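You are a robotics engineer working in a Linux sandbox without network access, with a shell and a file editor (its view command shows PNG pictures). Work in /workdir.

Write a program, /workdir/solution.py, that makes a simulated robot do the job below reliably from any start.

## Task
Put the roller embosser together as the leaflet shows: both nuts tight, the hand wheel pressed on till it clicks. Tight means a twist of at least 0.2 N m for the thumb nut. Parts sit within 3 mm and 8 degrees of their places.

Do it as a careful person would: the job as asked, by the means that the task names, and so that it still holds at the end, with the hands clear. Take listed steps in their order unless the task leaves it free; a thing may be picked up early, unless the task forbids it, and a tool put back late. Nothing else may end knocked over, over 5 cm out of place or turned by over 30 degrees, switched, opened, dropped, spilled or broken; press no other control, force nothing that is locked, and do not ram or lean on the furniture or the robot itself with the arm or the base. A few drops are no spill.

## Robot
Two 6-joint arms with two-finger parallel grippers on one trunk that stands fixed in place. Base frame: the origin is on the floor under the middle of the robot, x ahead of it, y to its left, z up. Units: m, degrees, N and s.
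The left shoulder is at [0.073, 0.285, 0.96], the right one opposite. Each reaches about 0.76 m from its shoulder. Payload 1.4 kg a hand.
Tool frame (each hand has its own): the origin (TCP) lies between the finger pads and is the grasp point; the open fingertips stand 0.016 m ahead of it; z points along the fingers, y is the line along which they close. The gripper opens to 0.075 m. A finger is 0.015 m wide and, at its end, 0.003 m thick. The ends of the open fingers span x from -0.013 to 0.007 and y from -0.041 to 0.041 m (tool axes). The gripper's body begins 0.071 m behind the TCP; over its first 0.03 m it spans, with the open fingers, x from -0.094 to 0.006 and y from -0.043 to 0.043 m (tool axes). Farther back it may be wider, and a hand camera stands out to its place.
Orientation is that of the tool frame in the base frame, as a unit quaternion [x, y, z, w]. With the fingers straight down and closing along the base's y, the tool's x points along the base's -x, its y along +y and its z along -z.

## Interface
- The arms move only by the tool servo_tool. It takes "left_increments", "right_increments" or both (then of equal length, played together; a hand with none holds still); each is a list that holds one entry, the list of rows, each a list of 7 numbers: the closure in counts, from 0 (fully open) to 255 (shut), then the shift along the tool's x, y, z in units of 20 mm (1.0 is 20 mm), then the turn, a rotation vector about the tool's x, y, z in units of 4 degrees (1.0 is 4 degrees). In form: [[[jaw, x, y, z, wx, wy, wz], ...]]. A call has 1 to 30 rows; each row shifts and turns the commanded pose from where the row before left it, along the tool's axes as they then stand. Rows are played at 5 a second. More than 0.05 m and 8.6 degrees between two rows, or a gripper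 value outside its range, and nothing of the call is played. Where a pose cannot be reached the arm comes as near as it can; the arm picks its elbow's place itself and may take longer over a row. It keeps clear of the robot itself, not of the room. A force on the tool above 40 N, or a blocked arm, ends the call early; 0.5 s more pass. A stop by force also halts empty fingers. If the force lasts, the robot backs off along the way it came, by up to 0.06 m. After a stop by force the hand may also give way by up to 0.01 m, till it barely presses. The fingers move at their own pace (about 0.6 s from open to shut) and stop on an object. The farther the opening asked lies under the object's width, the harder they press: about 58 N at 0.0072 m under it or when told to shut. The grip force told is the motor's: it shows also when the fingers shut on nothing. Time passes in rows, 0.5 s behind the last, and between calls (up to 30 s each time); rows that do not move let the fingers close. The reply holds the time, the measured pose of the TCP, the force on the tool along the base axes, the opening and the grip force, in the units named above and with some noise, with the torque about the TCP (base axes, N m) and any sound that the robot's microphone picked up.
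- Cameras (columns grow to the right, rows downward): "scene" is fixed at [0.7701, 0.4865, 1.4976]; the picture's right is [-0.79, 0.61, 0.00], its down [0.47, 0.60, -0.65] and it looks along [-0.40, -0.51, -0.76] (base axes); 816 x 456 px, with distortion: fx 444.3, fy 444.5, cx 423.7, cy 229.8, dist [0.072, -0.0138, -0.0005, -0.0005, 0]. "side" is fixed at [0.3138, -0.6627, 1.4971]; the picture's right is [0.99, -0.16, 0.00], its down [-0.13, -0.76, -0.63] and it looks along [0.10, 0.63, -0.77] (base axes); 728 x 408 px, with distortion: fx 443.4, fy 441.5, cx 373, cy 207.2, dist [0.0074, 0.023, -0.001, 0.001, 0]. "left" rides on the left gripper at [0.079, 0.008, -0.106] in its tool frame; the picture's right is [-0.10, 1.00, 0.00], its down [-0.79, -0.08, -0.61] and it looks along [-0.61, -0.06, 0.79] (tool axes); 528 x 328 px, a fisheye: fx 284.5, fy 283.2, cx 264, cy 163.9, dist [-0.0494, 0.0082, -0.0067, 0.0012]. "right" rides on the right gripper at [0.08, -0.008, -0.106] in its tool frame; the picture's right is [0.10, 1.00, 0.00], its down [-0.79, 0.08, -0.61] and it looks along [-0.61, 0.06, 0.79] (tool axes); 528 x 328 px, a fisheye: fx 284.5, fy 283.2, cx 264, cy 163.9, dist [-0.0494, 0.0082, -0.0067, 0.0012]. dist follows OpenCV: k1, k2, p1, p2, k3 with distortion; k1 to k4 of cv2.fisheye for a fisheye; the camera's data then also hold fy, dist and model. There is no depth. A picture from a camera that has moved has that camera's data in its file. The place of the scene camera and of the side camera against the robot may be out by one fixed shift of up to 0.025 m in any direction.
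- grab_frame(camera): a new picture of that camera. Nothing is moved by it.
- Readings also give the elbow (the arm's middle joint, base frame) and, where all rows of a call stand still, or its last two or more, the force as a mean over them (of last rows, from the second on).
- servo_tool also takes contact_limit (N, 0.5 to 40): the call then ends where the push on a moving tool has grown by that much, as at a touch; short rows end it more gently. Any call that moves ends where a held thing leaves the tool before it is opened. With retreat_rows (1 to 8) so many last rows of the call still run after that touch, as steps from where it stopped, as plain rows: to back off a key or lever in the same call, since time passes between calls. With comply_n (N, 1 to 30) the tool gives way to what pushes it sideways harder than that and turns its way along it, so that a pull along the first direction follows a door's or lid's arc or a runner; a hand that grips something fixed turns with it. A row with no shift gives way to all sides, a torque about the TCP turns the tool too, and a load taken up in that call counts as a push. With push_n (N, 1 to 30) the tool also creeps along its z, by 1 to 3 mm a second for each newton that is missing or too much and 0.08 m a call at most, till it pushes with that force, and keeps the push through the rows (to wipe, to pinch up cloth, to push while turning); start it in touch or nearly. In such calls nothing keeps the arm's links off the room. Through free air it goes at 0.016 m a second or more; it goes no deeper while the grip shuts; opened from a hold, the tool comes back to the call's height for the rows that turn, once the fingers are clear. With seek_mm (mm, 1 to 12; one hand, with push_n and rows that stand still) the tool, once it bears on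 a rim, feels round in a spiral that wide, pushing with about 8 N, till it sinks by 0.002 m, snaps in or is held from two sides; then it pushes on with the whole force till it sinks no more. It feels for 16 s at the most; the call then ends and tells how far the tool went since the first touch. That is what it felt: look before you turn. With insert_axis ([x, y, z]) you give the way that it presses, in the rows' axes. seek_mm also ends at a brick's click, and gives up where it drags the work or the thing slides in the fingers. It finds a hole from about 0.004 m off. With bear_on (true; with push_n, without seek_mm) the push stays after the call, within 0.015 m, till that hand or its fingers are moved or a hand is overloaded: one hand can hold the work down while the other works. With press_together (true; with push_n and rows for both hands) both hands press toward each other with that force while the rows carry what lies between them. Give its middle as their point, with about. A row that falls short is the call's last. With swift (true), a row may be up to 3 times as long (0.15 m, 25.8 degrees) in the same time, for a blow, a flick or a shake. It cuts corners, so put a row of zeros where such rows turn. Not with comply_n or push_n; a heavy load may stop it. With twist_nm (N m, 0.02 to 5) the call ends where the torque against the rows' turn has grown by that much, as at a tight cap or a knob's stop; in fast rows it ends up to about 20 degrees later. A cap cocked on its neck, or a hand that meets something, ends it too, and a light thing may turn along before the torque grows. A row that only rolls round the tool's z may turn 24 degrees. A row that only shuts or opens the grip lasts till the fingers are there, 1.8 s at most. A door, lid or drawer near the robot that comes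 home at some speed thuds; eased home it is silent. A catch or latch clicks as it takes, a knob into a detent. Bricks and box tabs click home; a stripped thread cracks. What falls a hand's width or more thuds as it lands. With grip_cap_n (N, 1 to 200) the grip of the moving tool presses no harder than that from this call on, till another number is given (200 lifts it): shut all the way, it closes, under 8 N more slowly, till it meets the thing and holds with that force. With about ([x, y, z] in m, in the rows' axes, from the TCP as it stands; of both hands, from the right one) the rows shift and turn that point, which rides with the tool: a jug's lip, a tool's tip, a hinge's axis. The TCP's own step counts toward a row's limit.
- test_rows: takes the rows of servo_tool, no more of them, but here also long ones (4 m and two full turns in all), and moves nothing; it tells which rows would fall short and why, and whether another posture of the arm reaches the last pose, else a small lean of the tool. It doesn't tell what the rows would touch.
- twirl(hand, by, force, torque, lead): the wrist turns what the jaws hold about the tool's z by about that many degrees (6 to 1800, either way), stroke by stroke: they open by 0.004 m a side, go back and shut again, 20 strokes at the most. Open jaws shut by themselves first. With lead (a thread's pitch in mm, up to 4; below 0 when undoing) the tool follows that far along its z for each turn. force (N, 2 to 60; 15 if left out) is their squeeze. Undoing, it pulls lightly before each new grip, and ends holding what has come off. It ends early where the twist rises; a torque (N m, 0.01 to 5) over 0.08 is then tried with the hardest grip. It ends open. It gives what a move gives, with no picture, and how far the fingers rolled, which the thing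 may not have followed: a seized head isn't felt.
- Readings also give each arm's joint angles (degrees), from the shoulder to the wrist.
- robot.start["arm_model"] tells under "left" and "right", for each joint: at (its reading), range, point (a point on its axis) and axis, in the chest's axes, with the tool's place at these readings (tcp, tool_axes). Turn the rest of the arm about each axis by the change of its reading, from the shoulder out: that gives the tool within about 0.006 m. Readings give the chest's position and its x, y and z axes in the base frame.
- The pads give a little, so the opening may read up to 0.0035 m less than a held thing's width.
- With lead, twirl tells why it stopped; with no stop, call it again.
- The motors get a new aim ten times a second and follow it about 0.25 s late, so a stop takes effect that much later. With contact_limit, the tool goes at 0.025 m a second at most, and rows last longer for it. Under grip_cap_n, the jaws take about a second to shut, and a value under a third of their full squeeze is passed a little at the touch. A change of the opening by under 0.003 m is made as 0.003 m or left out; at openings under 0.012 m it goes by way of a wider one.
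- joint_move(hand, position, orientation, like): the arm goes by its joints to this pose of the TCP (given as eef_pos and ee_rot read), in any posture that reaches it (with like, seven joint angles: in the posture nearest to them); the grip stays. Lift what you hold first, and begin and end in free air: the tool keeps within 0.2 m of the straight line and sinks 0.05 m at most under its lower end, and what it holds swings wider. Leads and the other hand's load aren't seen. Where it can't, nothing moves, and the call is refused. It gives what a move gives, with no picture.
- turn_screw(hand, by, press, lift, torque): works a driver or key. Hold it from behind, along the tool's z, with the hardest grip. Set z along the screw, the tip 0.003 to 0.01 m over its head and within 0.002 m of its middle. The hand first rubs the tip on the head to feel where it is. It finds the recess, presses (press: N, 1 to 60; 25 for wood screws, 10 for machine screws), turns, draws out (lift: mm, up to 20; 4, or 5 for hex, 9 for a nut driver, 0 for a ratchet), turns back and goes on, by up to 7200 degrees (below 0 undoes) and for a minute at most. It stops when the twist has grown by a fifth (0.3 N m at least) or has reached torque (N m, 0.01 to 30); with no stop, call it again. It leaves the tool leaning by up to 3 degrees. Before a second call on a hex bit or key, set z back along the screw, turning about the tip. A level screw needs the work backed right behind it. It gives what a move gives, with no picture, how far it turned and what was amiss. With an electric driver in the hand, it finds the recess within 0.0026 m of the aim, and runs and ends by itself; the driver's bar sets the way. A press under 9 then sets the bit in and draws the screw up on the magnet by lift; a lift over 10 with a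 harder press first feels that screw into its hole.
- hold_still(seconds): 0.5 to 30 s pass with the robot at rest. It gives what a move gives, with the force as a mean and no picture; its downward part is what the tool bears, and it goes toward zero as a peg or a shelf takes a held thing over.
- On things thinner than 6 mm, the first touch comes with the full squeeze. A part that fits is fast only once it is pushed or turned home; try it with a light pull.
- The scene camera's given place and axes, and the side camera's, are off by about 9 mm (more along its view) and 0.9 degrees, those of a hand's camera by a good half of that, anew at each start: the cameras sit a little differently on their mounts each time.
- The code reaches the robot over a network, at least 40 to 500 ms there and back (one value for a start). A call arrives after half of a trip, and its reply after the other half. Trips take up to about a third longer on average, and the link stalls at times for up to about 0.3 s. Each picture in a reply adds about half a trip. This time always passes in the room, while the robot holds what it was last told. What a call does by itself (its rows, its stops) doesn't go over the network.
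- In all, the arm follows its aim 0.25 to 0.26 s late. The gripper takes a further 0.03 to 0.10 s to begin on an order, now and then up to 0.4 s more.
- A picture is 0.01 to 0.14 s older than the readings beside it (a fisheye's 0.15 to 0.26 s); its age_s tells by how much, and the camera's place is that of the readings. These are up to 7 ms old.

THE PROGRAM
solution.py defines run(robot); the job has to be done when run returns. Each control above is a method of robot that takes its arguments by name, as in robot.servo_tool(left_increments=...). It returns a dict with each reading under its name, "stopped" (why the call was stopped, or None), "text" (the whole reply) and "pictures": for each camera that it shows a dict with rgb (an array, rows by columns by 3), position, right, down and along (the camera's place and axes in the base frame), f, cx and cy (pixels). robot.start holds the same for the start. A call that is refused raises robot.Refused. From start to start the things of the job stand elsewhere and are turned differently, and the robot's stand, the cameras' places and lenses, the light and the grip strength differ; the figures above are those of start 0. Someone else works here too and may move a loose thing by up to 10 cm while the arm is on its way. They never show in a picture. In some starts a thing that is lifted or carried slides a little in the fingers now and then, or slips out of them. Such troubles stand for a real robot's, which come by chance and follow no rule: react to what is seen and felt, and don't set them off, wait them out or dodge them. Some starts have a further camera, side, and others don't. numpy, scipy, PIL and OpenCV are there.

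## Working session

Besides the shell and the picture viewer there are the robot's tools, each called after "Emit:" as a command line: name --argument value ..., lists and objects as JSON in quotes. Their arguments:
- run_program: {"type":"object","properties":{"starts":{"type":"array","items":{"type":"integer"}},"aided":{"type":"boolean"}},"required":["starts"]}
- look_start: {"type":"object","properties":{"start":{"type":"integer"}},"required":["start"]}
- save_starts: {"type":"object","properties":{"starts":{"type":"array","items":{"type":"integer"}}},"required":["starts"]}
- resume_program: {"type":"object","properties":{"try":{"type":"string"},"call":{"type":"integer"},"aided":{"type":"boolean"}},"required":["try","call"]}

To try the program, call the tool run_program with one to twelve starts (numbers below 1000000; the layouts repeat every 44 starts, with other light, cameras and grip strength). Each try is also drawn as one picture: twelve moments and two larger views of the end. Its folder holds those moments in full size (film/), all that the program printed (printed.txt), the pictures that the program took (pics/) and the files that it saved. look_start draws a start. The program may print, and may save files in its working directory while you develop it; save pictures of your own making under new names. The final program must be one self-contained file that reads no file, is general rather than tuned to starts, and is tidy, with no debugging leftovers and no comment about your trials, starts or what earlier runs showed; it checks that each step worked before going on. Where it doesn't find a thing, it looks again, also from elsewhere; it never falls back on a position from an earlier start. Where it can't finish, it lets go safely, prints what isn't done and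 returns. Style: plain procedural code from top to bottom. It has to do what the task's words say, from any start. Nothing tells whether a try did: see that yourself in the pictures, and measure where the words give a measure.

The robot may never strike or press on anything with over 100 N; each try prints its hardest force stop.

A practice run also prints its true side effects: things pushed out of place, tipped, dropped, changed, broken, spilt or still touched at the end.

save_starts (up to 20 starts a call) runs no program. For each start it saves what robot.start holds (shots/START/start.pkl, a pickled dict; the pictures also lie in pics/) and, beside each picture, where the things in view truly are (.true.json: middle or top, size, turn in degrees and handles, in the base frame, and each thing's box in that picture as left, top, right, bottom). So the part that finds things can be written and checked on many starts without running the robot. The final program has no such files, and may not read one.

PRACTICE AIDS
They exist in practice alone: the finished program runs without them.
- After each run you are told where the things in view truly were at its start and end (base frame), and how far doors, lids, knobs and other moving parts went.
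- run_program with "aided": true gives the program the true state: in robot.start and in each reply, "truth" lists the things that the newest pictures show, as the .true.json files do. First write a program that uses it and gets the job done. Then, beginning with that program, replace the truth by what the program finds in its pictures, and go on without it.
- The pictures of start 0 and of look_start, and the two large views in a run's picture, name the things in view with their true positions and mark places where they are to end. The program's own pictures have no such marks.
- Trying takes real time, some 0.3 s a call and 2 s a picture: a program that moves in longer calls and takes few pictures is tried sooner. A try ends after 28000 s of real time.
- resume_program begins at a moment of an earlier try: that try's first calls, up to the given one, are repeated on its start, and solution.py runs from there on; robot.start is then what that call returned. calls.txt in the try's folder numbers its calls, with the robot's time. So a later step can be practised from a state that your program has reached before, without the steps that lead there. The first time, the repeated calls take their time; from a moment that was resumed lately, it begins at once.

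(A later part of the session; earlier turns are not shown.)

View /workdir/scratch/a.png

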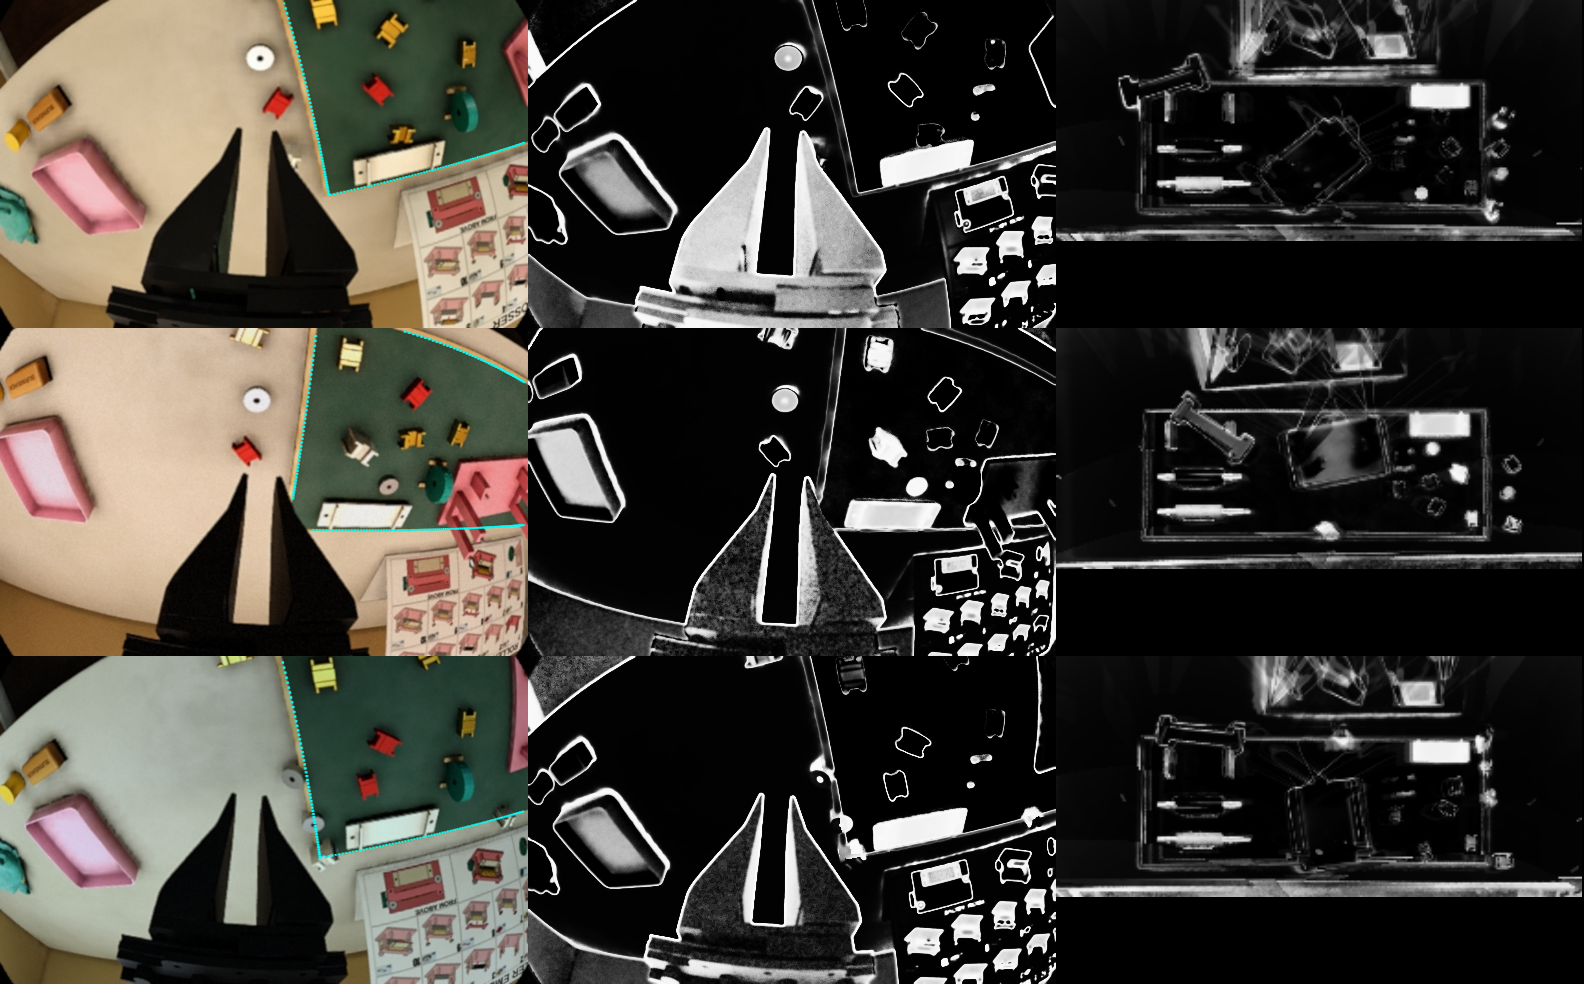

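```bash
cd /workdir && wc -l src/*.py tools/*.py && cat src/a_geom.py src/b_track.py src/c_arm.py
```

```text
  183 src/a_geom.py
  102 src/b_track.py
   93 src/c_arm.py
  100 src/d_parts.py
  192 src/e_fit.py
   93 src/f_find.py
  227 src/g_detect.py
  169 src/h_robot.py
   29 src/j_survey.py
   30 tools/cam.py
    9 tools/crop.py
   35 tools/dev.py
   41 tools/dev2.py
    5 tools/lib.py
   10 tools/live.py
   22 tools/off.py
   12 tools/sheet.py
   12 tools/truth.py
 1364 total
import cv2
import numpy as np
from scipy.optimize import least_squares
from scipy.spatial import ConvexHull
from scipy.spatial.transform import Rotation

MM = 0.001
X, Y, Z = np.eye(3)


# ---------------------------------------------------------------- poses (4 x 4 matrices)

def pose(rotation=None, position=(0, 0, 0)):
    result = np.eye(4)
    if rotation is not None:
        result[:3, :3] = rotation
    result[:3, 3] = position
    return result


def shift(x=0.0, y=0.0, z=0.0):
    return pose(None, (x, y, z))


def spin(rotation_vector):
    return cv2.Rodrigues(np.asarray(rotation_vector, float))[0]


def turn(axis, degrees):
    return pose(spin(np.asarray(axis) * np.radians(degrees)))


def spin_of(rotation):
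    return Rotation.from_matrix(rotation[:3, :3]).as_rotvec()


def inverse(a):
    return pose(a[:3, :3].T, -a[:3, :3].T @ a[:3, 3])


def apply(a, points):
    return np.asarray(points) @ a[:3, :3].T + a[:3, 3]


def unit(vectors):
    return vectors / np.maximum(np.linalg.norm(vectors, axis=-1, keepdims=True), 1e-12)


def nudged(a, step, pivot=None):
    """Pose a, shifted by step[:3] and turned by step[3:] about the pivot (its own origin by default)."""
    pivot = a[:3, 3] if pivot is None else pivot
    rotation = spin(step[3:6])
    return pose(rotation @ a[:3, :3], pivot + rotation @ (a[:3, 3] - pivot) + step[:3])


def gap(a, b, pivot=None):
    """The step that takes pose a to pose b, as nudged takes it."""
    pivot = a[:3, 3] if pivot is None else pivot
    change = b @ inverse(a)
    return np.r_[apply(change, pivot) - pivot, spin_of(change)]


def apart(a, b):
    """Distance (m) and angle (degrees) between two poses."""
    step = gap(a, b)
    return np.linalg.norm(step[:3]), np.degrees(np.linalg.norm(step[3:]))


def angle_between(u, v):
    return np.degrees(np.arccos(np.clip(unit(u) @ unit(v), -1, 1)))


def heading(vector):
    return np.degrees(np.arctan2(vector[1], vector[0]))


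def skew(v):
    return np.array([[0, -v[2], v[1]], [v[2], 0, -v[0]], [-v[1], v[0], 0.0]])


# ---------------------------------------------------------------- shapes made of boxes and rods

def hull_planes(corners):
    return np.unique(ConvexHull(corners).equations.round(7), axis=0)


def distance_to(pieces, points):
    """How far (at least) each point is from the nearest of the convex pieces; below 0 inside one."""
    return np.min([(points @ planes[:, :3].T + planes[:, 3]).max(-1) for planes in pieces], axis=0)


def blocked(pieces, points, eye, margin=-0.12 * MM, spared=0.0):
    """Which points have a convex piece, grown by the margin, between them and the eye and not just next to them."""
    found = np.zeros(len(points), bool)
    least = spared / np.linalg.norm(points - eye, axis=1)
    for planes in pieces:
        start = planes[:, :3] @ points.T + (planes[:, 3:] - margin)
        slope = (planes[:, :3] @ eye + planes[:, 3] - margin)[:, None] - start
        slope[np.abs(slope) < 1e-12] = 1e-12
        where = -start / slope
        found |= np.maximum(np.where(slope < 0, where, 0).max(0), least) < np.where(slope > 0, where, 1).min(0)
    return found


def circle(axis, centre, radius, count):
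    """Points on a circle round a coordinate axis, and their tangents."""
    u, v = np.eye(3)[(axis + 1) % 3], np.eye(3)[(axis + 2) % 3]
    angles = (np.arange(count)[:, None] + 0.5) * 2 * np.pi / count
    return centre + radius * (np.cos(angles) * u + np.sin(angles) * v), np.cos(angles) * v - np.sin(angles) * u


def spaced(low, high, step):
    count = max(1, int(round((high - low) / step)))
    return low + (np.arange(count) + 0.5) * (high - low) / count


def make_shape(boxes=(), rods=(), holes=(), step=1.0):
    """Boxes (x0, x1, y0, y1, z0, z1), rods (axis, start, length, radius), holes (axis, centre, radius), in mm."""
    boxes = [np.sort(np.reshape(box, (3, 2)) * MM, axis=1) for box in boxes]
    rods = [(axis, np.array(start) * MM, length * MM, radius * MM) for axis, start, length, radius in rods]
    step *= MM
    corners = [np.stack(np.meshgrid(*box), -1).reshape(-1, 3) for box in boxes]
    corners += [np.vstack([circle(axis, start + end * np.eye(3)[axis], radius, 16 + int(radius / MM))[0] for end in (0, length)])
                for axis, start, length, radius in rods]
    pieces = [hull_planes(c) for c in corners]
    points, tangents, asides, skin, normals = [], [], [], [], []
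    for box in boxes:
        for axis in range(3):
            u, v = (axis + 1) % 3, (axis + 2) % 3
            for a in box[u]:
                for b in box[v]:
                    line = np.zeros((len(spaced(*box[axis], step)), 3))
                    line[:, axis], line[:, u], line[:, v] = spaced(*box[axis], step), a, b
                    points.append(line)
                    tangents.append(np.eye(3)[[axis] * len(line)])
                    asides.append(np.eye(3)[[u] * len(line)])
            for side, outward in zip(box[axis], (-1, 1)):
                grid = np.stack(np.meshgrid(spaced(*box[u], 2 * step), spaced(*box[v], 2 * step)), -1).reshape(-1, 2)
                face = np.full((len(grid), 3), side)
                face[:, [u, v]] = grid
                skin.append(face)
                normals.append(outward * np.eye(3)[[axis] * len(face)])
    for axis, start, length, radius in rods:
        along = np.eye(3)[axis]
        for end, outward in ((0, -1), (length, 1)):
            ring, tangent = circle(axis, start + end * along, radius, max(12, int(6.3 * radius / step)))
            points.append(ring)
            tangents.append(tangent)
            asides.append(np.tile(along, (len(ring), 1)))
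            for share in (0.5, 0.8):
                skin.append(circle(axis, start + end * along, share * radius, max(6, int(2 * radius / step)))[0])
                normals.append(np.tile(outward * along, (len(skin[-1]), 1)))
        for place in spaced(0, length, 2 * step):
            ring, tangent = circle(axis, start + place * along, radius, max(8, int(3 * radius / step)))
            skin.append(ring)
            normals.append(np.cross(tangent, along))
    points, tangents, asides = np.vstack(points), np.vstack(tangents), np.vstack(asides)
    across = np.cross(tangents, asides)
    filled = np.sum([distance_to(pieces, points + 0.25 * MM * (a * asides + b * across)) < 0 for a in (-1, 1) for b in (-1, 1)], 0)
    points, tangents = points[filled % 2 == 1], tangents[filled % 2 == 1]
    for axis, centre, radius in holes:
        ring, tangent = circle(axis, np.array(centre) * MM, radius * MM, 20)
        points, tangents = np.vstack([points, ring]), np.vstack([tangents, tangent])
    skin, normals = np.vstack(skin), np.vstack(normals)
    bare = distance_to(pieces, skin + 0.3 * MM * normals) > 0
    return {"pieces": pieces, "points": points, "tangents": tangents, "rods": rods, "step": step,
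            "corners": np.vstack(corners), "radius": np.linalg.norm(np.vstack(corners), axis=1).max(), "skin": skin[bare], "normals": normals[bare]}


def outline(shape, eye):
    """Points and tangents on those edges of a shape that are seen from the eye (all in the shape's frame)."""
    points, tangents = [shape["points"]], [shape["tangents"]]
    for axis, start, length, radius in shape["rods"]:
        along = np.eye(3)[axis]
        toward = (eye - start) * (1 - along)
        sine = min(radius / max(np.linalg.norm(toward), 1e-9), 1.0)
        for side in (-1, 1):
            offset = radius * (sine * unit(toward) + side * np.sqrt(1 - sine ** 2) * np.cross(along, unit(toward)))
            points.append(start + offset + spaced(0, length, shape["step"])[:, None] * along)
            tangents.append(np.tile(along, (len(points[-1]), 1)))
    points, tangents = np.vstack(points), np.vstack(tangents)
    seen = ~blocked(shape["pieces"], points, eye)
    return points[seen], tangents[seen]


# ---------------------------------------------------------------- pictures

def project(lens, points, with_slope=False):
    """Pixels of points given in the frame of a fisheye camera, and optionally d(pixel) / d(point)."""
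    x, y, z = points[:, 0], points[:, 1], points[:, 2]
    radius = np.maximum(np.hypot(x, y), 1e-9)
    angle = np.minimum(np.arctan2(radius, z), 1.35)
    k = lens["dist"]
    a2 = angle ** 2
    scale = angle * (1 + a2 * (k[0] + a2 * (k[1] + a2 * (k[2] + a2 * k[3])))) / radius
    focal = np.array([lens["f"], lens["fy"]])
    pixels = points[:, :2] * scale[:, None] * focal + [lens["cx"], lens["cy"]]
    if not with_slope:
        return pixels
    growth = (1 + a2 * (3 * k[0] + a2 * (5 * k[1] + a2 * (7 * k[2] + a2 * 9 * k[3])))) / (radius ** 2 + z ** 2)
    outward = points[:, :2] / radius[:, None]
    slope = np.zeros((len(points), 2, 3))
    slope[:, :, :2] = scale[:, None, None] * np.eye(2) + (growth * z - scale)[:, None, None] * outward[:, :, None] * outward[:, None, :]
    slope[:, :, 2] = -(growth * radius)[:, None] * outward
    return pixels, slope * focal[:, None]


def sight_lines(lens, pixels):
    """Unit directions, in the camera's frame, of the given pixels."""
    flat = (np.reshape(pixels, (-1, 2)) - [lens["cx"], lens["cy"]]) / [lens["f"], lens["fy"]]
    bent = np.maximum(np.linalg.norm(flat, axis=1), 1e-9)
    angles = np.linspace(0, 1.35, 300)
    table = angles * np.polyval(np.r_[lens["dist"][3::-1], 1], angles ** 2)
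    angle = np.interp(bent, table, angles)
    return np.c_[flat * (np.sin(angle) / bent)[:, None], np.cos(angle)]


def sample(image, pixels):
    """The image's values at an array of (column, row) places."""
    flat = np.reshape(pixels, (-1, 2)).astype(np.float32)
    padded = np.resize(flat, ((len(flat) // 1024 + 1) * 1024, 2)).reshape(-1, 1024, 2)
    values = cv2.remap(image, padded, None, cv2.INTER_LINEAR, borderMode=cv2.BORDER_REPLICATE)
    return values.reshape((-1,) + image.shape[2:])[:len(flat)].reshape(pixels.shape[:-1] + image.shape[2:])


def in_picture(view, pixels, border=3):
    rows, columns = view["rgb"].shape[:2]
    return (pixels > border).all(-1) & (pixels < [columns - 1 - border, rows - 1 - border]).all(-1)


def edge_images(rgb):
    """A picture's colour gradients, and the gain that brings their grain to the size 1."""
    light = rgb.astype(np.float32) / 255
    smooth = cv2.GaussianBlur(light ** 1.35, (0, 0), 0.7)
    gradients = np.dstack([cv2.Scharr(smooth, -1, 1, 0), cv2.Scharr(smooth, -1, 0, 1)])
    gain = (cv2.GaussianBlur(light.max(2), (0, 0), 1.5) + 0.05) ** -0.85
    grain = max(np.median((np.linalg.norm(gradients, axis=2) * gain)[light.max(2) >= min(0.15, light.max())]), 0.2)
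    return {"gradients": (gradients * 2000).astype(np.int16), "gain": gain / grain / 2000, "lines": None}


def given_pose(picture):
    axes = np.array([picture["right"], picture["down"], picture["along"]]).T
    return pose(Rotation.from_matrix(axes).as_matrix(), picture["position"])


def line_field(view, blur):
    """For each pixel, the doubled direction of the edge there, as long as the edge is clear (0 to 1)."""
    if view["lines"] is None:
        scaled = view["gradients"] * view["gain"][:, :, None]
        dx, dy = scaled[:, :, :3], scaled[:, :, 3:]
        xx, yy, xy = (dx * dx).sum(2), (dy * dy).sum(2), (dx * dy).sum(2)
        view["lines"] = np.dstack([xx - yy, 2 * xy]) / (xx + yy + 12)[:, :, None]
    return cv2.GaussianBlur(view["lines"], (0, 0), blur)


def drawn_edges(view, in_camera, points, tangents, step):
    """Edge points as a view shows them: places in the camera's frame, pixels, normals and lengths in pixels."""
    points, tangents = apply(in_camera, points), tangents @ in_camera[:3, :3].T
    pixels, slope = project(view["lens"], points, True)
    along = np.einsum("nij,nj->ni", slope, tangents)
    length = np.linalg.norm(along, axis=1)
    keep = in_picture(view, pixels) & (length * np.linalg.norm(points, axis=1) > 0.15 * view["lens"]["f"]) & (points[:, 2] > 0.01)
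    normals = unit(along[keep][:, ::-1] * [1, -1])
    return {"points": points[keep], "pixels": pixels[keep], "normals": normals, "length": np.minimum(length[keep] * step, 4.0),
            "slope": np.einsum("ni,nij->nj", normals, slope[keep])}


def match_edges(view, edges, reach):
    """For each edge point, how far along its normal the picture's edge lies (pixels), and how sure that is."""
    offsets = np.arange(-reach - 1, reach + 1.01, 0.5)
    normals = edges["normals"][:, None, :]
    places = edges["pixels"][:, None, :] + offsets[:, None] * normals
    aside = 0.6 * normals[..., ::-1] * [1, -1]
    gradients = sample(view["gradients"], places + aside) / np.float32(2) + sample(view["gradients"], places - aside) / np.float32(2)
    dx, dy = gradients[..., :3], gradients[..., 3:]
    nx, ny = normals[..., :1].astype(np.float32), normals[..., 1:].astype(np.float32)
    across, along = np.linalg.norm(dx * nx + dy * ny, axis=2), np.linalg.norm(dx * ny - dy * nx, axis=2)
    left, middle, right = across[:, :-2], across[:, 1:-1], across[:, 2:]
    strength = middle * sample(view["gain"], places[:, 1:-1])
    peak = (middle >= left) & (middle > right) & (middle > 1.8 * along[:, 1:-1]) & (strength > 1.3)
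    sure = peak * strength ** 2 / (strength ** 2 + 16)
    best = np.argmax(sure * np.exp(-0.5 * (offsets[1:-1] / (0.6 * reach)) ** 2), axis=1)
    pick = np.arange(len(best)), best
    bend = np.minimum(left[pick] - 2 * middle[pick] + right[pick], -1e-6)
    return offsets[1:-1][best] + np.clip(0.25 * (left[pick] - right[pick]) / bend, -0.3, 0.3), sure[pick]


# ---------------------------------------------------------------- the arms' kinematics

DOWN = np.diag([-1.0, 1.0, -1.0])
SHOULDER_OUT, UPPER_ARM, WRIST = 0.020, 0.264, 0.074
FOREARM, FOREARM_KINK = np.hypot(0.245, 0.060), np.arctan2(0.060, 0.245)
HAND = np.array([0.044, 0.0, 0.1663])
# Joints: swing, shoulder, elbow, wrist pitch, wrist yaw, roll.
JOINT_LOW = np.radians([-110, -40, 36, -84, -80, -114])
JOINT_HIGH = np.radians([110, 110, 168, 84, 80, 114])
# An arm's error: offsets of the six joints, sag of shoulder, elbow and wrist, shift and tilt of its base.
USUAL_ERROR = np.r_[np.zeros(6), np.radians([0.5, 0, 1.2]), np.zeros(3), np.radians([0, -0.8])]
ERROR_SPREAD = np.r_[np.radians([0.6, 0.7, 0.8, 3.5, 2, 3, 0.5, 1.2, 0.8]), 0.03, 0.01, 0.01, np.radians([0.3, 0.5])]


def tool_at(arm, joints):
    """Tool poses for joint angles (one set or an array of sets)."""
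    swing, shoulder, elbow, pitch, yaw, roll = np.moveaxis(np.asarray(joints, float), -1, 0)
    fore, link = shoulder + elbow - FOREARM_KINK, shoulder + elbow + pitch
    out = SHOULDER_OUT + UPPER_ARM * np.sin(shoulder) + FOREARM * np.sin(fore) + WRIST * np.sin(link)
    up = UPPER_ARM * np.cos(shoulder) + FOREARM * np.cos(fore) + WRIST * np.cos(link)
    rotation = (Rotation.from_euler("ZYX", np.stack([swing, link - np.pi, yaw], -1))
                * Rotation.from_rotvec(-roll[..., None] * Z)).as_matrix() @ DOWN
    tools = np.zeros(np.shape(swing) + (4, 4))
    tools[..., :3, :3], tools[..., 3, 3] = rotation, 1
    tools[..., :3, 3] = arm["shoulder"] + np.stack([out * np.cos(swing), out * np.sin(swing), up], -1) + rotation @ HAND
    return tools


def joints_at(arm, tools):
    """Joint angles for tool poses; for a pose beyond the reach the elbow's angle goes on falling."""
    rotation = tools[..., :3, :3] @ DOWN
    x, y, up = np.moveaxis(tools[..., :3, 3] - tools[..., :3, :3] @ HAND - arm["shoulder"], -1, 0)
    swing = np.arctan2(y, x)
    cosine, sine = np.cos(swing)[..., None], np.sin(swing)[..., None]
    ahead = cosine * rotation[..., 0, :] + sine * rotation[..., 1, :]
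    aside = cosine * rotation[..., 1, :] - sine * rotation[..., 0, :]
    link = np.pi + np.arctan2(ahead[..., 2], rotation[..., 2, 2])
    out, up = np.hypot(x, y) - SHOULDER_OUT - WRIST * np.sin(link), up - WRIST * np.cos(link)
    stretch = (out ** 2 + up ** 2 - UPPER_ARM ** 2 - FOREARM ** 2) / (2 * UPPER_ARM * FOREARM)
    bend = np.arccos(np.clip(stretch, -1, 1))
    shoulder = np.arctan2(out, up) - np.arctan2(FOREARM * np.sin(bend), UPPER_ARM + FOREARM * np.cos(bend))
    elbow = bend + FOREARM_KINK
    return np.stack([swing, shoulder, elbow - 3 * np.maximum(stretch - 1, 0), link - shoulder - elbow,
                     -np.arcsin(np.clip(aside[..., 2], -1, 1)), -np.arctan2(aside[..., 0], aside[..., 1])], -1)


def joint_errors(error, joints):
    """What the readings of the joints miss: a fixed offset each, and sag under the arm's weight."""
    upper, fore, link = np.moveaxis(np.sin(np.cumsum(joints[..., 1:4], -1) - [0, FOREARM_KINK, 0]), -1, 0)
    sag = np.stack([upper + 0.6 * fore + 0.4 * link - 0.9, fore + 0.6 * link - 0.9, link - 0.3], -1) * error[6:9]
    return error[:6] + sag @ np.eye(6)[1:4]


def base_error(arm, error):
    return nudged(np.eye(4), np.r_[error[9:14], 0], arm["shoulder"])


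def true_tool(arm, read, error=None):
    """Where the tool is when it reads so."""
    error = arm["error"] if error is None else error
    joints = joints_at(arm, read)
    return base_error(arm, error) @ tool_at(arm, joints + joint_errors(error, joints))


def read_joints(arm, tools):
    """The joint readings at which the tool truly has these poses."""
    joints = joints_at(arm, inverse(base_error(arm, arm["error"])) @ tools)
    return joints - joint_errors(arm["error"], joints - arm["error"][:6])


def joint_room(arm, tools):
    """How far (degrees) the joint nearest to its end is from it, both as read and in truth."""
    both = np.stack([read_joints(arm, tools), joints_at(arm, tools)])
    return np.degrees(np.minimum(both - JOINT_LOW, JOINT_HIGH - both).min((0, -1)))


def tip_error(arm, error):
    read = tool_at(arm, np.radians([-120 * arm["shoulder"][1] / 3, 25, 90, 60, 0, 0]))
    return (true_tool(arm, read, error) - read)[:3, 3]


def usual_error(arm, wrist_offsets=(0, 0, 0)):
    error = USUAL_ERROR + np.r_[0, 0, 0, wrist_offsets, np.zeros(8)]
    error[9:12] = -tip_error(arm, error)
    return error


def first_error_weights(arm):
    """The errors are small, and they nearly cancel at the fingertips in the middle of the work space."""
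    slopes = np.transpose([tip_error(arm, step) for step in np.eye(14) * 1e-4]) * 1e4
    return np.diag(ERROR_SPREAD ** -2.0) + slopes.T @ slopes / (4 * MM) ** 2
```

```bash
cd /workdir && cat src/d_parts.py src/e_fit.py
```

```text
# ---------------------------------------------------------------- the parts of the kit and the gripper (mm)

AXIS_Y, SLOT_X, STUD_Y, SILL, POST_TOP, STUD_TOP, PIN_TOP = 17.5, 80.0, 21.0, 23.0, 93.0, 111.0, 102.0
FEED_X, FEED_Y, FEED_TOP, FEED_PIN_TOP = 58.0, -34.5, 46.0, 54.0
MAT_HALF, MAT_RIM, MAT_THICKNESS = np.array([150.0, 380.0]), 6.0, 9.0


def frame_shape():
    """The origin is under the middle of the base; x runs toward the hand wheel, y away from the feed plate."""
    boxes, rods = [(-94, 94, -62.5, 62.5, 0, 11)], []
    for s in (-1, 1):
        boxes.append((s * 74, s * 86, AXIS_Y - 11.5, AXIS_Y + 11.5, 11, SILL))
        boxes.append((s * 52.25, s * 63.75, FEED_Y - 11, FEED_Y + 11, 11, FEED_TOP))
        rods.append((2, (s * FEED_X, FEED_Y, FEED_TOP), FEED_PIN_TOP - FEED_TOP, 2))
        for t in (-1, 1):
            boxes.append((s * 74, s * 86, AXIS_Y + t * 11.5, AXIS_Y + t * 30, 11, POST_TOP))
            top, radius = (STUD_TOP, 2.8) if s == t else (PIN_TOP, 2.4)
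            rods.append((2, (s * SLOT_X, AXIS_Y + t * STUD_Y, POST_TOP), top - POST_TOP, radius))
    return make_shape(boxes, rods, step=2)


def slider_shape(height, upper_groove, lower_groove):
    boxes = [(-9.5, 9.5, -5.5, 5.5, lower_groove - height / 2, height / 2 - upper_groove)]
    for t in (-1, 1):
        boxes.append((-9.5, 9.5, t * 5.5, t * 11, -height / 2, height / 2))
        boxes += [(s * 6.5, s * 9.5, t * 11, t * 16, -height / 2, height / 2) for s in (-1, 1)]
    return make_shape(boxes)


def roller_shape(with_stub):
    rods = [(0, (-92, 0, 0), 189 if with_stub else 184, 4.9), (0, (-49.5, 0, 0), 99, 15),
            (0, (-70, 0, 0), 4.5, 7), (0, (65.5, 0, 0), 4.5, 7)]
    return make_shape([], rods + [(0, (97, 0, 0), 14, 3.8)] * with_stub, step=1.5)


SHAPES = {
    "frame": frame_shape(),
    "half": slider_shape(14, 5, 0),
    "double": slider_shape(30, 5, 5),
    "pad": slider_shape(12, 0, 0),
    "rubber": roller_shape(True),
    "flower": roller_shape(False),
    "bridge": make_shape([(-68, 68, -12, 12, -3, 3), (68, 92, -30, 30, -3, 3), (-68, -92, -30, 30, -3, 3)], [],
                         [(2, (s * SLOT_X, t * STUD_Y, z), 3.2) for s in (-1, 1) for t in (-1, 1) for z in (-3, 3)], 1.5),
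    "feed": make_shape([(-66, 66, -22, 22, -5.5, -1.5), (47, 50, -22, 22, -1.5, 5.5), (-47, -50, -22, 22, -1.5, 5.5)], [],
                       [(2, (s * FEED_X, 0, z), 2.7) for s in (-1, 1) for z in (-5.5, -1.5)], 1.5),
    "nut": make_shape([], [(2, (0, 0, -5), 10, 13)], [(2, (0, 0, z), 2.8) for z in (-5, 5)]),
    "wheel": make_shape([], [(0, (-7, 0, 0), 14, 24)], [(0, (x, 0, 0), 4) for x in (-7, 7)]),
    "mat": make_shape([np.r_[np.outer(MAT_HALF - MAT_RIM, (-1, 1)).ravel(), -0.6, 0]], step=5),
    "ground": make_shape([(-900, 900, -900, 900, -99, -MAT_THICKNESS), np.r_[np.outer(MAT_HALF, (-1, 1)).ravel(), -99, 0]], step=300),
    "rests": make_shape([(50, 112, y - 5, y + 5, 0, 8) for y in (180, 320)] + [(84, 128, y - 5, y + 5, 0, 8) for y in (-320, -220)]
                        + [(x - 3, x + 3, 215, 285, 0, 5) for x in (-111, -77, -32, 2)]
                        + [(x - 3, x + 3, -205, -175, 0, 8) for x in (6, 46)], step=3),
    "leaflet": make_shape([(0, 310, -380, 140, -100, 0)], step=15),
}
LEAFLET_ON_MAT = shift(168 * MM, 0, -MAT_THICKNESS * MM) @ turn(Y, -63)
COUNTS = {"frame": 1, "bridge": 1, "rubber": 1, "flower": 1, "feed": 1, "wheel": 1, "pad": 2, "half": 4, "double": 2, "nut": 2}

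# Cross sections of a finger: z, the x of its back edge, its thickness. Its front lies at x = 6.
FINGER = np.array([(16, -4.7, 2.6), (8, -13.2, 4.2), (-12, -29.8, 8.0), (-26, -45, 14.0), (-42, -94, 20.7), (-57, -94, 23)])
FINGER_CORNERS = [np.array([(x, y, z) for z, back, thickness in pair for x in (6, back) for y in (0, thickness)]) * MM
                  for pair in (FINGER[[0, 1, 2]], FINGER[[2, 3]], FINGER[[3, 4, 5]])]
FINGER_PIECES = [hull_planes(corners) for corners in FINGER_CORNERS]
GRIPPER_BODY = make_shape([(-96, 8, -48, 48, -100, -56), (-74, -14, -30, 30, -200, -100),
                           (-14, 70, -12, 12, -114, -100), (66, 98, -22, 22, -124, -92)], step=20)


def finger_ridges():
    """Points along the four long edges of a finger and across its tip."""
    z = np.r_[16:-12:-2, -12:-58:-3]
    back, thickness = [np.interp(-z, -FINGER[:, 0], FINGER[:, k]) for k in (1, 2)]
    ridges = [np.c_[x, y, z] for x in (np.full(len(z), 6), back) for y in (np.zeros(len(z)), thickness)]
    return np.vstack(ridges + [[(x, y, 16) for x in (-2, 0.6, 3.3) for y in (0, 2.6)]]) * MM


FINGER_RIDGES = finger_ridges()


def gripper_shape(opening):
    """Convex pieces and edge points of the gripper in the tool's frame."""
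    moved = [planes - np.outer(planes[:, 1], (0, 0, 0, opening / 2)) for planes in FINGER_PIECES]
    points = FINGER_RIDGES + opening / 2 * Y
    return {"pieces": moved + [planes * (1, -1, 1, 1) for planes in moved] + GRIPPER_BODY["pieces"],
            "points": np.vstack([points, points * (1, -1, 1), GRIPPER_BODY["points"], GRIPPER_BODY["corners"]])}


def finger_edges(opening):
    """Points and tangents on the outline that the fingers show to their own camera."""
    outer = np.array([(6, 0, 16), (6, 2.6, 16), (6, 8.0, -12), (6, 19.8, -40)])
    inner = np.array([(-4.7, 0, 16), (-13.2, 0, 8), (-26.5, 0.4, -8), (-36, 0.9, -20)])
    points, tangents = [], []
    for line in (outer, inner) if opening > 0.03 else (outer,):
        for a, b in zip(line[:-1], line[1:]):
            places = spaced(0, np.linalg.norm(b - a), 0.8)
            points.append((a + places[:, None] * unit(b - a)) * MM + opening / 2 * Y)
            tangents.append(np.tile(unit(b - a), (len(places), 1)))
    points, tangents = np.vstack(points), np.vstack(tangents)
    return np.vstack([points, points * (1, -1, 1)]), np.vstack([tangents, tangents * (1, -1, 1)])


# ---------------------------------------------------------------- fitting shapes to the views

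def spread_of(metres, degrees, axes=np.eye(3)):
    """The covariance of a pose that is known so well along and about the given axes."""
    both = np.kron(np.eye(2), axes)
    return both @ np.diag(np.r_[np.ones(3) * metres, np.radians(np.ones(3) * degrees)] ** 2) @ both.T


def make_thing(kind, where, spread=None):
    return {"kind": kind, "shape": SHAPES[kind], "pose": where, "spread": spread, "seat": None}


def make_view(arm, picture, opening):
    view = {"rgb": picture["rgb"], "lens": {key: picture[key] for key in ("f", "fy", "cx", "cy", "dist")}, "arm": arm,
            "opening": opening, "read": given_pose(picture) @ inverse(arm["given mount"]), **edge_images(picture["rgb"])}
    view["camera"] = expected_camera(view)
    return view


def expected_camera(view, step=np.zeros(14)):
    arm = view["arm"]
    return true_tool(arm, view["read"], arm["error"] + step) @ arm["mount"]


def hidden(view, points, others):
    """Which points the gripper or one of the other things covers."""
    mount, eye = view["arm"]["mount"], view["camera"][:3, 3]
    in_tool = apply(mount @ inverse(view["camera"]), points)
    covered = blocked(gripper_shape(view["opening"])["pieces"][:7], in_tool, mount[:3, 3], 0.7 * MM, 1.2 * MM)
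    lines = unit(points - eye)
    for other in others:
        near = (np.linalg.norm(np.cross(lines, other["pose"][:3, 3] - eye), axis=1) < other["shape"]["radius"] + MM) & ~covered
        if near.any() and other["kind"] != "mat":
            back = inverse(other["pose"])
            covered[near] = blocked(other["shape"]["pieces"], apply(back, points[near]), apply(back, eye), 0.4 * MM, 1.5 * MM)
    return covered


def visible_outline(view, thing, others):
    """The points and tangents, in the thing's frame, of the edges that the view can show."""
    where = inverse(view["camera"]) @ thing["pose"]
    points, tangents = outline(thing["shape"], inverse(where)[:3, 3])
    keep = in_picture(view, project(view["lens"], apply(where, points)), -20)
    keep[keep] = ~hidden(view, apply(thing["pose"], points[keep]), [other for other in others if other is not thing])
    return points[keep], tangents[keep]


def edges_of(view, thing, points, tangents):
    return drawn_edges(view, inverse(view["camera"]) @ thing["pose"], points, tangents, thing["shape"]["step"])


def edge_terms(view, edges, reach):
    """How far each edge point has to move, its weight, and how well the picture already bears it out."""
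    offsets, sure = match_edges(view, edges, reach)
    weights = 0.5 * sure * edges["length"] / (1 + (offsets / (0.3 * reach)) ** 2) ** 2
    return offsets, weights, sure * np.exp(-0.5 * (offsets / 0.8) ** 2)


def adjust(views, things, reaches, others=(), cameras=None, learn=()):
    """Moves the things, the cameras (if their spread is given) and the errors of the arms in learn till the edges fit.

    Each thing gets the spread of the fit, the length of its edges in view (pixels) and the share of them that is borne out."""
    first_camera, first_arm = 6 * len(things), 6 * (len(things) + len(views))
    priors = [(thing.get("expected", thing["pose"]), np.linalg.inv(thing["spread"])) for thing in things]
    errors, outlines = [arm["error"] for arm in learn], {}
    for turn_number, reach in enumerate(reaches):
        size = first_arm + 14 * len(learn)
        matrix, pull = np.eye(size) * 1e-6, np.zeros(size)

        def add(columns, slopes, weights, wanted):
            weighted = slopes.T * weights if weights.ndim == 1 else slopes.T @ weights
            matrix[np.ix_(columns, columns)] += weighted @ slopes
            pull[columns] += weighted @ wanted

        for j, thing in enumerate(things):
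            own = np.arange(6 * j, 6 * j + 6)
            add(own, np.eye(6), priors[j][1], gap(thing["pose"], priors[j][0]))
            lengths, borne = 1e-9, 0.0
            for i, view in enumerate(views):
                if turn_number % 3 == 0:
                    outlines[i, j] = visible_outline(view, thing, others)
                edges = edges_of(view, thing, *outlines[i, j])
                if len(edges["points"]) > 5:
                    offsets, weights, agrees = edge_terms(view, edges, reach)
                    lengths, borne = lengths + edges["length"].sum(), borne + agrees @ edges["length"]
                    eye = view["camera"]
                    slopes, points = edges["slope"] @ eye[:3, :3].T, apply(eye, edges["points"])
                    slopes = np.c_[slopes, np.cross(points - thing["pose"][:3, 3], slopes), -slopes, -np.cross(points - eye[:3, 3], slopes)]
                    columns = own if cameras is None else np.r_[own, first_camera + 6 * i + np.arange(6)]
                    add(columns, slopes[:, :len(columns)], weights, offsets)
            thing["seen"], thing["support"] = lengths, borne / lengths
        for i, view in enumerate(() if cameras is None else views):
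            expected, columns, slopes = expected_camera(view), first_camera + 6 * i + np.arange(6), np.eye(6)
            for k, arm in enumerate(learn):
                if arm is view["arm"]:
                    columns = np.r_[columns, first_arm + 14 * k + np.arange(14)]
                    slopes = np.c_[slopes, np.transpose([gap(expected, expected_camera(view, step)) for step in np.eye(14) * 1e-4]) * -1e4]
            add(columns, slopes, np.linalg.inv(cameras), gap(view["camera"], expected))
        for k, arm in enumerate(learn):
            add(first_arm + 14 * k + np.arange(14), np.eye(14), arm["error weights"], errors[k] - arm["error"])
        spreads = np.linalg.inv(matrix)
        step = spreads @ pull
        for j, thing in enumerate(things):
            thing["pose"] = nudged(thing["pose"], step[6 * j:6 * j + 6])
            thing["fit spread"] = spreads[6 * j:6 * j + 6, 6 * j:6 * j + 6]
        for i, view in enumerate(views):
            view["camera"] = nudged(view["camera"], step[first_camera + 6 * i:][:6])
        for k, arm in enumerate(learn):
            own = slice(first_arm + 14 * k, first_arm + 14 * k + 14)
            arm["error"], arm["fit weights"] = arm["error"] + step[own], np.linalg.inv(spreads[own, own])


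def agreement(field, pixels, normals):
    """How well a line field bears out edges at these pixels (-1 to 1)."""
    found = sample(field, pixels)
    return found[..., 0] * (normals[..., 0] ** 2 - normals[..., 1] ** 2) + found[..., 1] * 2 * normals[..., 0] * normals[..., 1]


def find_mount(arm, views):
    """Finds where the camera sits on its hand from the fingers' outline. Returns the share of it that fits."""
    def edges_in(view, mount):
        return drawn_edges(view, inverse(mount), *finger_edges(view["opening"]), 0.8 * MM)

    mount = arm["given mount"]
    moves = np.stack(np.meshgrid(*[np.arange(-14, 14.1, 1.5) * MM] * 3), -1).reshape(-1, 3)
    scores = -np.linalg.norm(moves, axis=1)
    for view in views:
        edges = {key: values[::4] for key, values in edges_in(view, mount).items()}
        pixels = project(view["lens"], (edges["points"] - (moves @ mount[:3, :3])[:, None]).reshape(-1, 3))
        scores = scores + agreement(line_field(view, 1.5), pixels.reshape(len(moves), -1, 2), edges["normals"]).mean(1)
    mount = shift(*moves[np.argmax(scores)]) @ mount
    for reach in (5, 4, 3, 3, 2, 2):
        matrix = np.linalg.inv(spread_of(6 * MM, 0.4))
        pull, support = matrix @ gap(mount, arm["given mount"]), []
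        for view in views:
            edges = edges_in(view, mount)
            offsets, weights, agrees = edge_terms(view, edges, reach)
            slopes = -np.c_[edges["slope"] @ mount[:3, :3].T, np.cross(edges["points"], edges["slope"]) @ mount[:3, :3].T]
            matrix, pull = matrix + slopes.T * weights @ slopes / len(views), pull + slopes.T @ (weights * offsets) / len(views)
            support.append(agrees.mean())
        mount = nudged(mount, np.linalg.solve(matrix, pull))
    arm["mount"] = mount
    return max(support)


def search_step(groups, spread, count=700):
    """The small step that best brings edges onto line fields. Groups hold a field, edges and their slopes per step."""
    rng, root = np.random.default_rng(0), np.linalg.cholesky(spread)
    tries = np.vstack([np.zeros(6), rng.normal(size=(2 * count, 6))])
    for shrink in (0.5, 0.3, 0.18, 0.1, 0):
        scores = -0.004 * (tries ** 2).sum(1)
        for field, edges, slopes in groups:
            moved = edges["pixels"] + (tries @ (slopes @ root).T)[:, :, None] * edges["normals"]
            scores += agreement(field, moved, edges["normals"]).mean(1) / len(groups)
        best = tries[np.argsort(-scores)[:15]]
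        tries = np.vstack([best, best[rng.integers(15, size=count // 2)] + shrink * rng.normal(size=(count // 2, 6))])
    return root @ best[0]


def thinned(edges, count):
    """So many of the edge points, evenly spread along the edges."""
    total = np.cumsum(edges["length"])
    chosen = np.searchsorted(total, spaced(0, total[-1], total[-1] / count))
    return {key: values[chosen] for key, values in edges.items()}


def search_camera(view, things, others, spread):
    """Roughly aligns a view's camera with things whose places are known. The spread is that of the tool."""
    tool = view["camera"] @ inverse(view["arm"]["mount"])
    parts = [edges_of(view, thing, *visible_outline(view, thing, others)) for thing in things]
    edges = {key: np.concatenate([part[key] for part in parts]) for key in parts[0]}
    if edges["length"].sum() > 100:
        edges = thinned(edges, 160)
        slopes = edges["slope"] @ view["camera"][:3, :3].T
        slopes = -np.c_[slopes, np.cross(apply(view["camera"], edges["points"]) - tool[:3, 3], slopes)]
        view["camera"] = nudged(view["camera"], search_step([(line_field(view, 2.0), edges, slopes)], spread), tool[:3, 3])


def search_thing(views, thing, others):
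    """Roughly aligns a thing with the views, within its spread."""
    groups = []
    for view in views:
        edges = edges_of(view, thing, *visible_outline(view, thing, others))
        if edges["length"].sum() > 40:
            edges = thinned(edges, 100)
            slopes = edges["slope"] @ view["camera"][:3, :3].T
            slopes = np.c_[slopes, np.cross(apply(view["camera"], edges["points"]) - thing["pose"][:3, 3], slopes)]
            groups.append((line_field(view, 2.0), edges, slopes))
    if groups:
        thing["pose"] = nudged(thing["pose"], search_step(groups, thing["spread"]))
```

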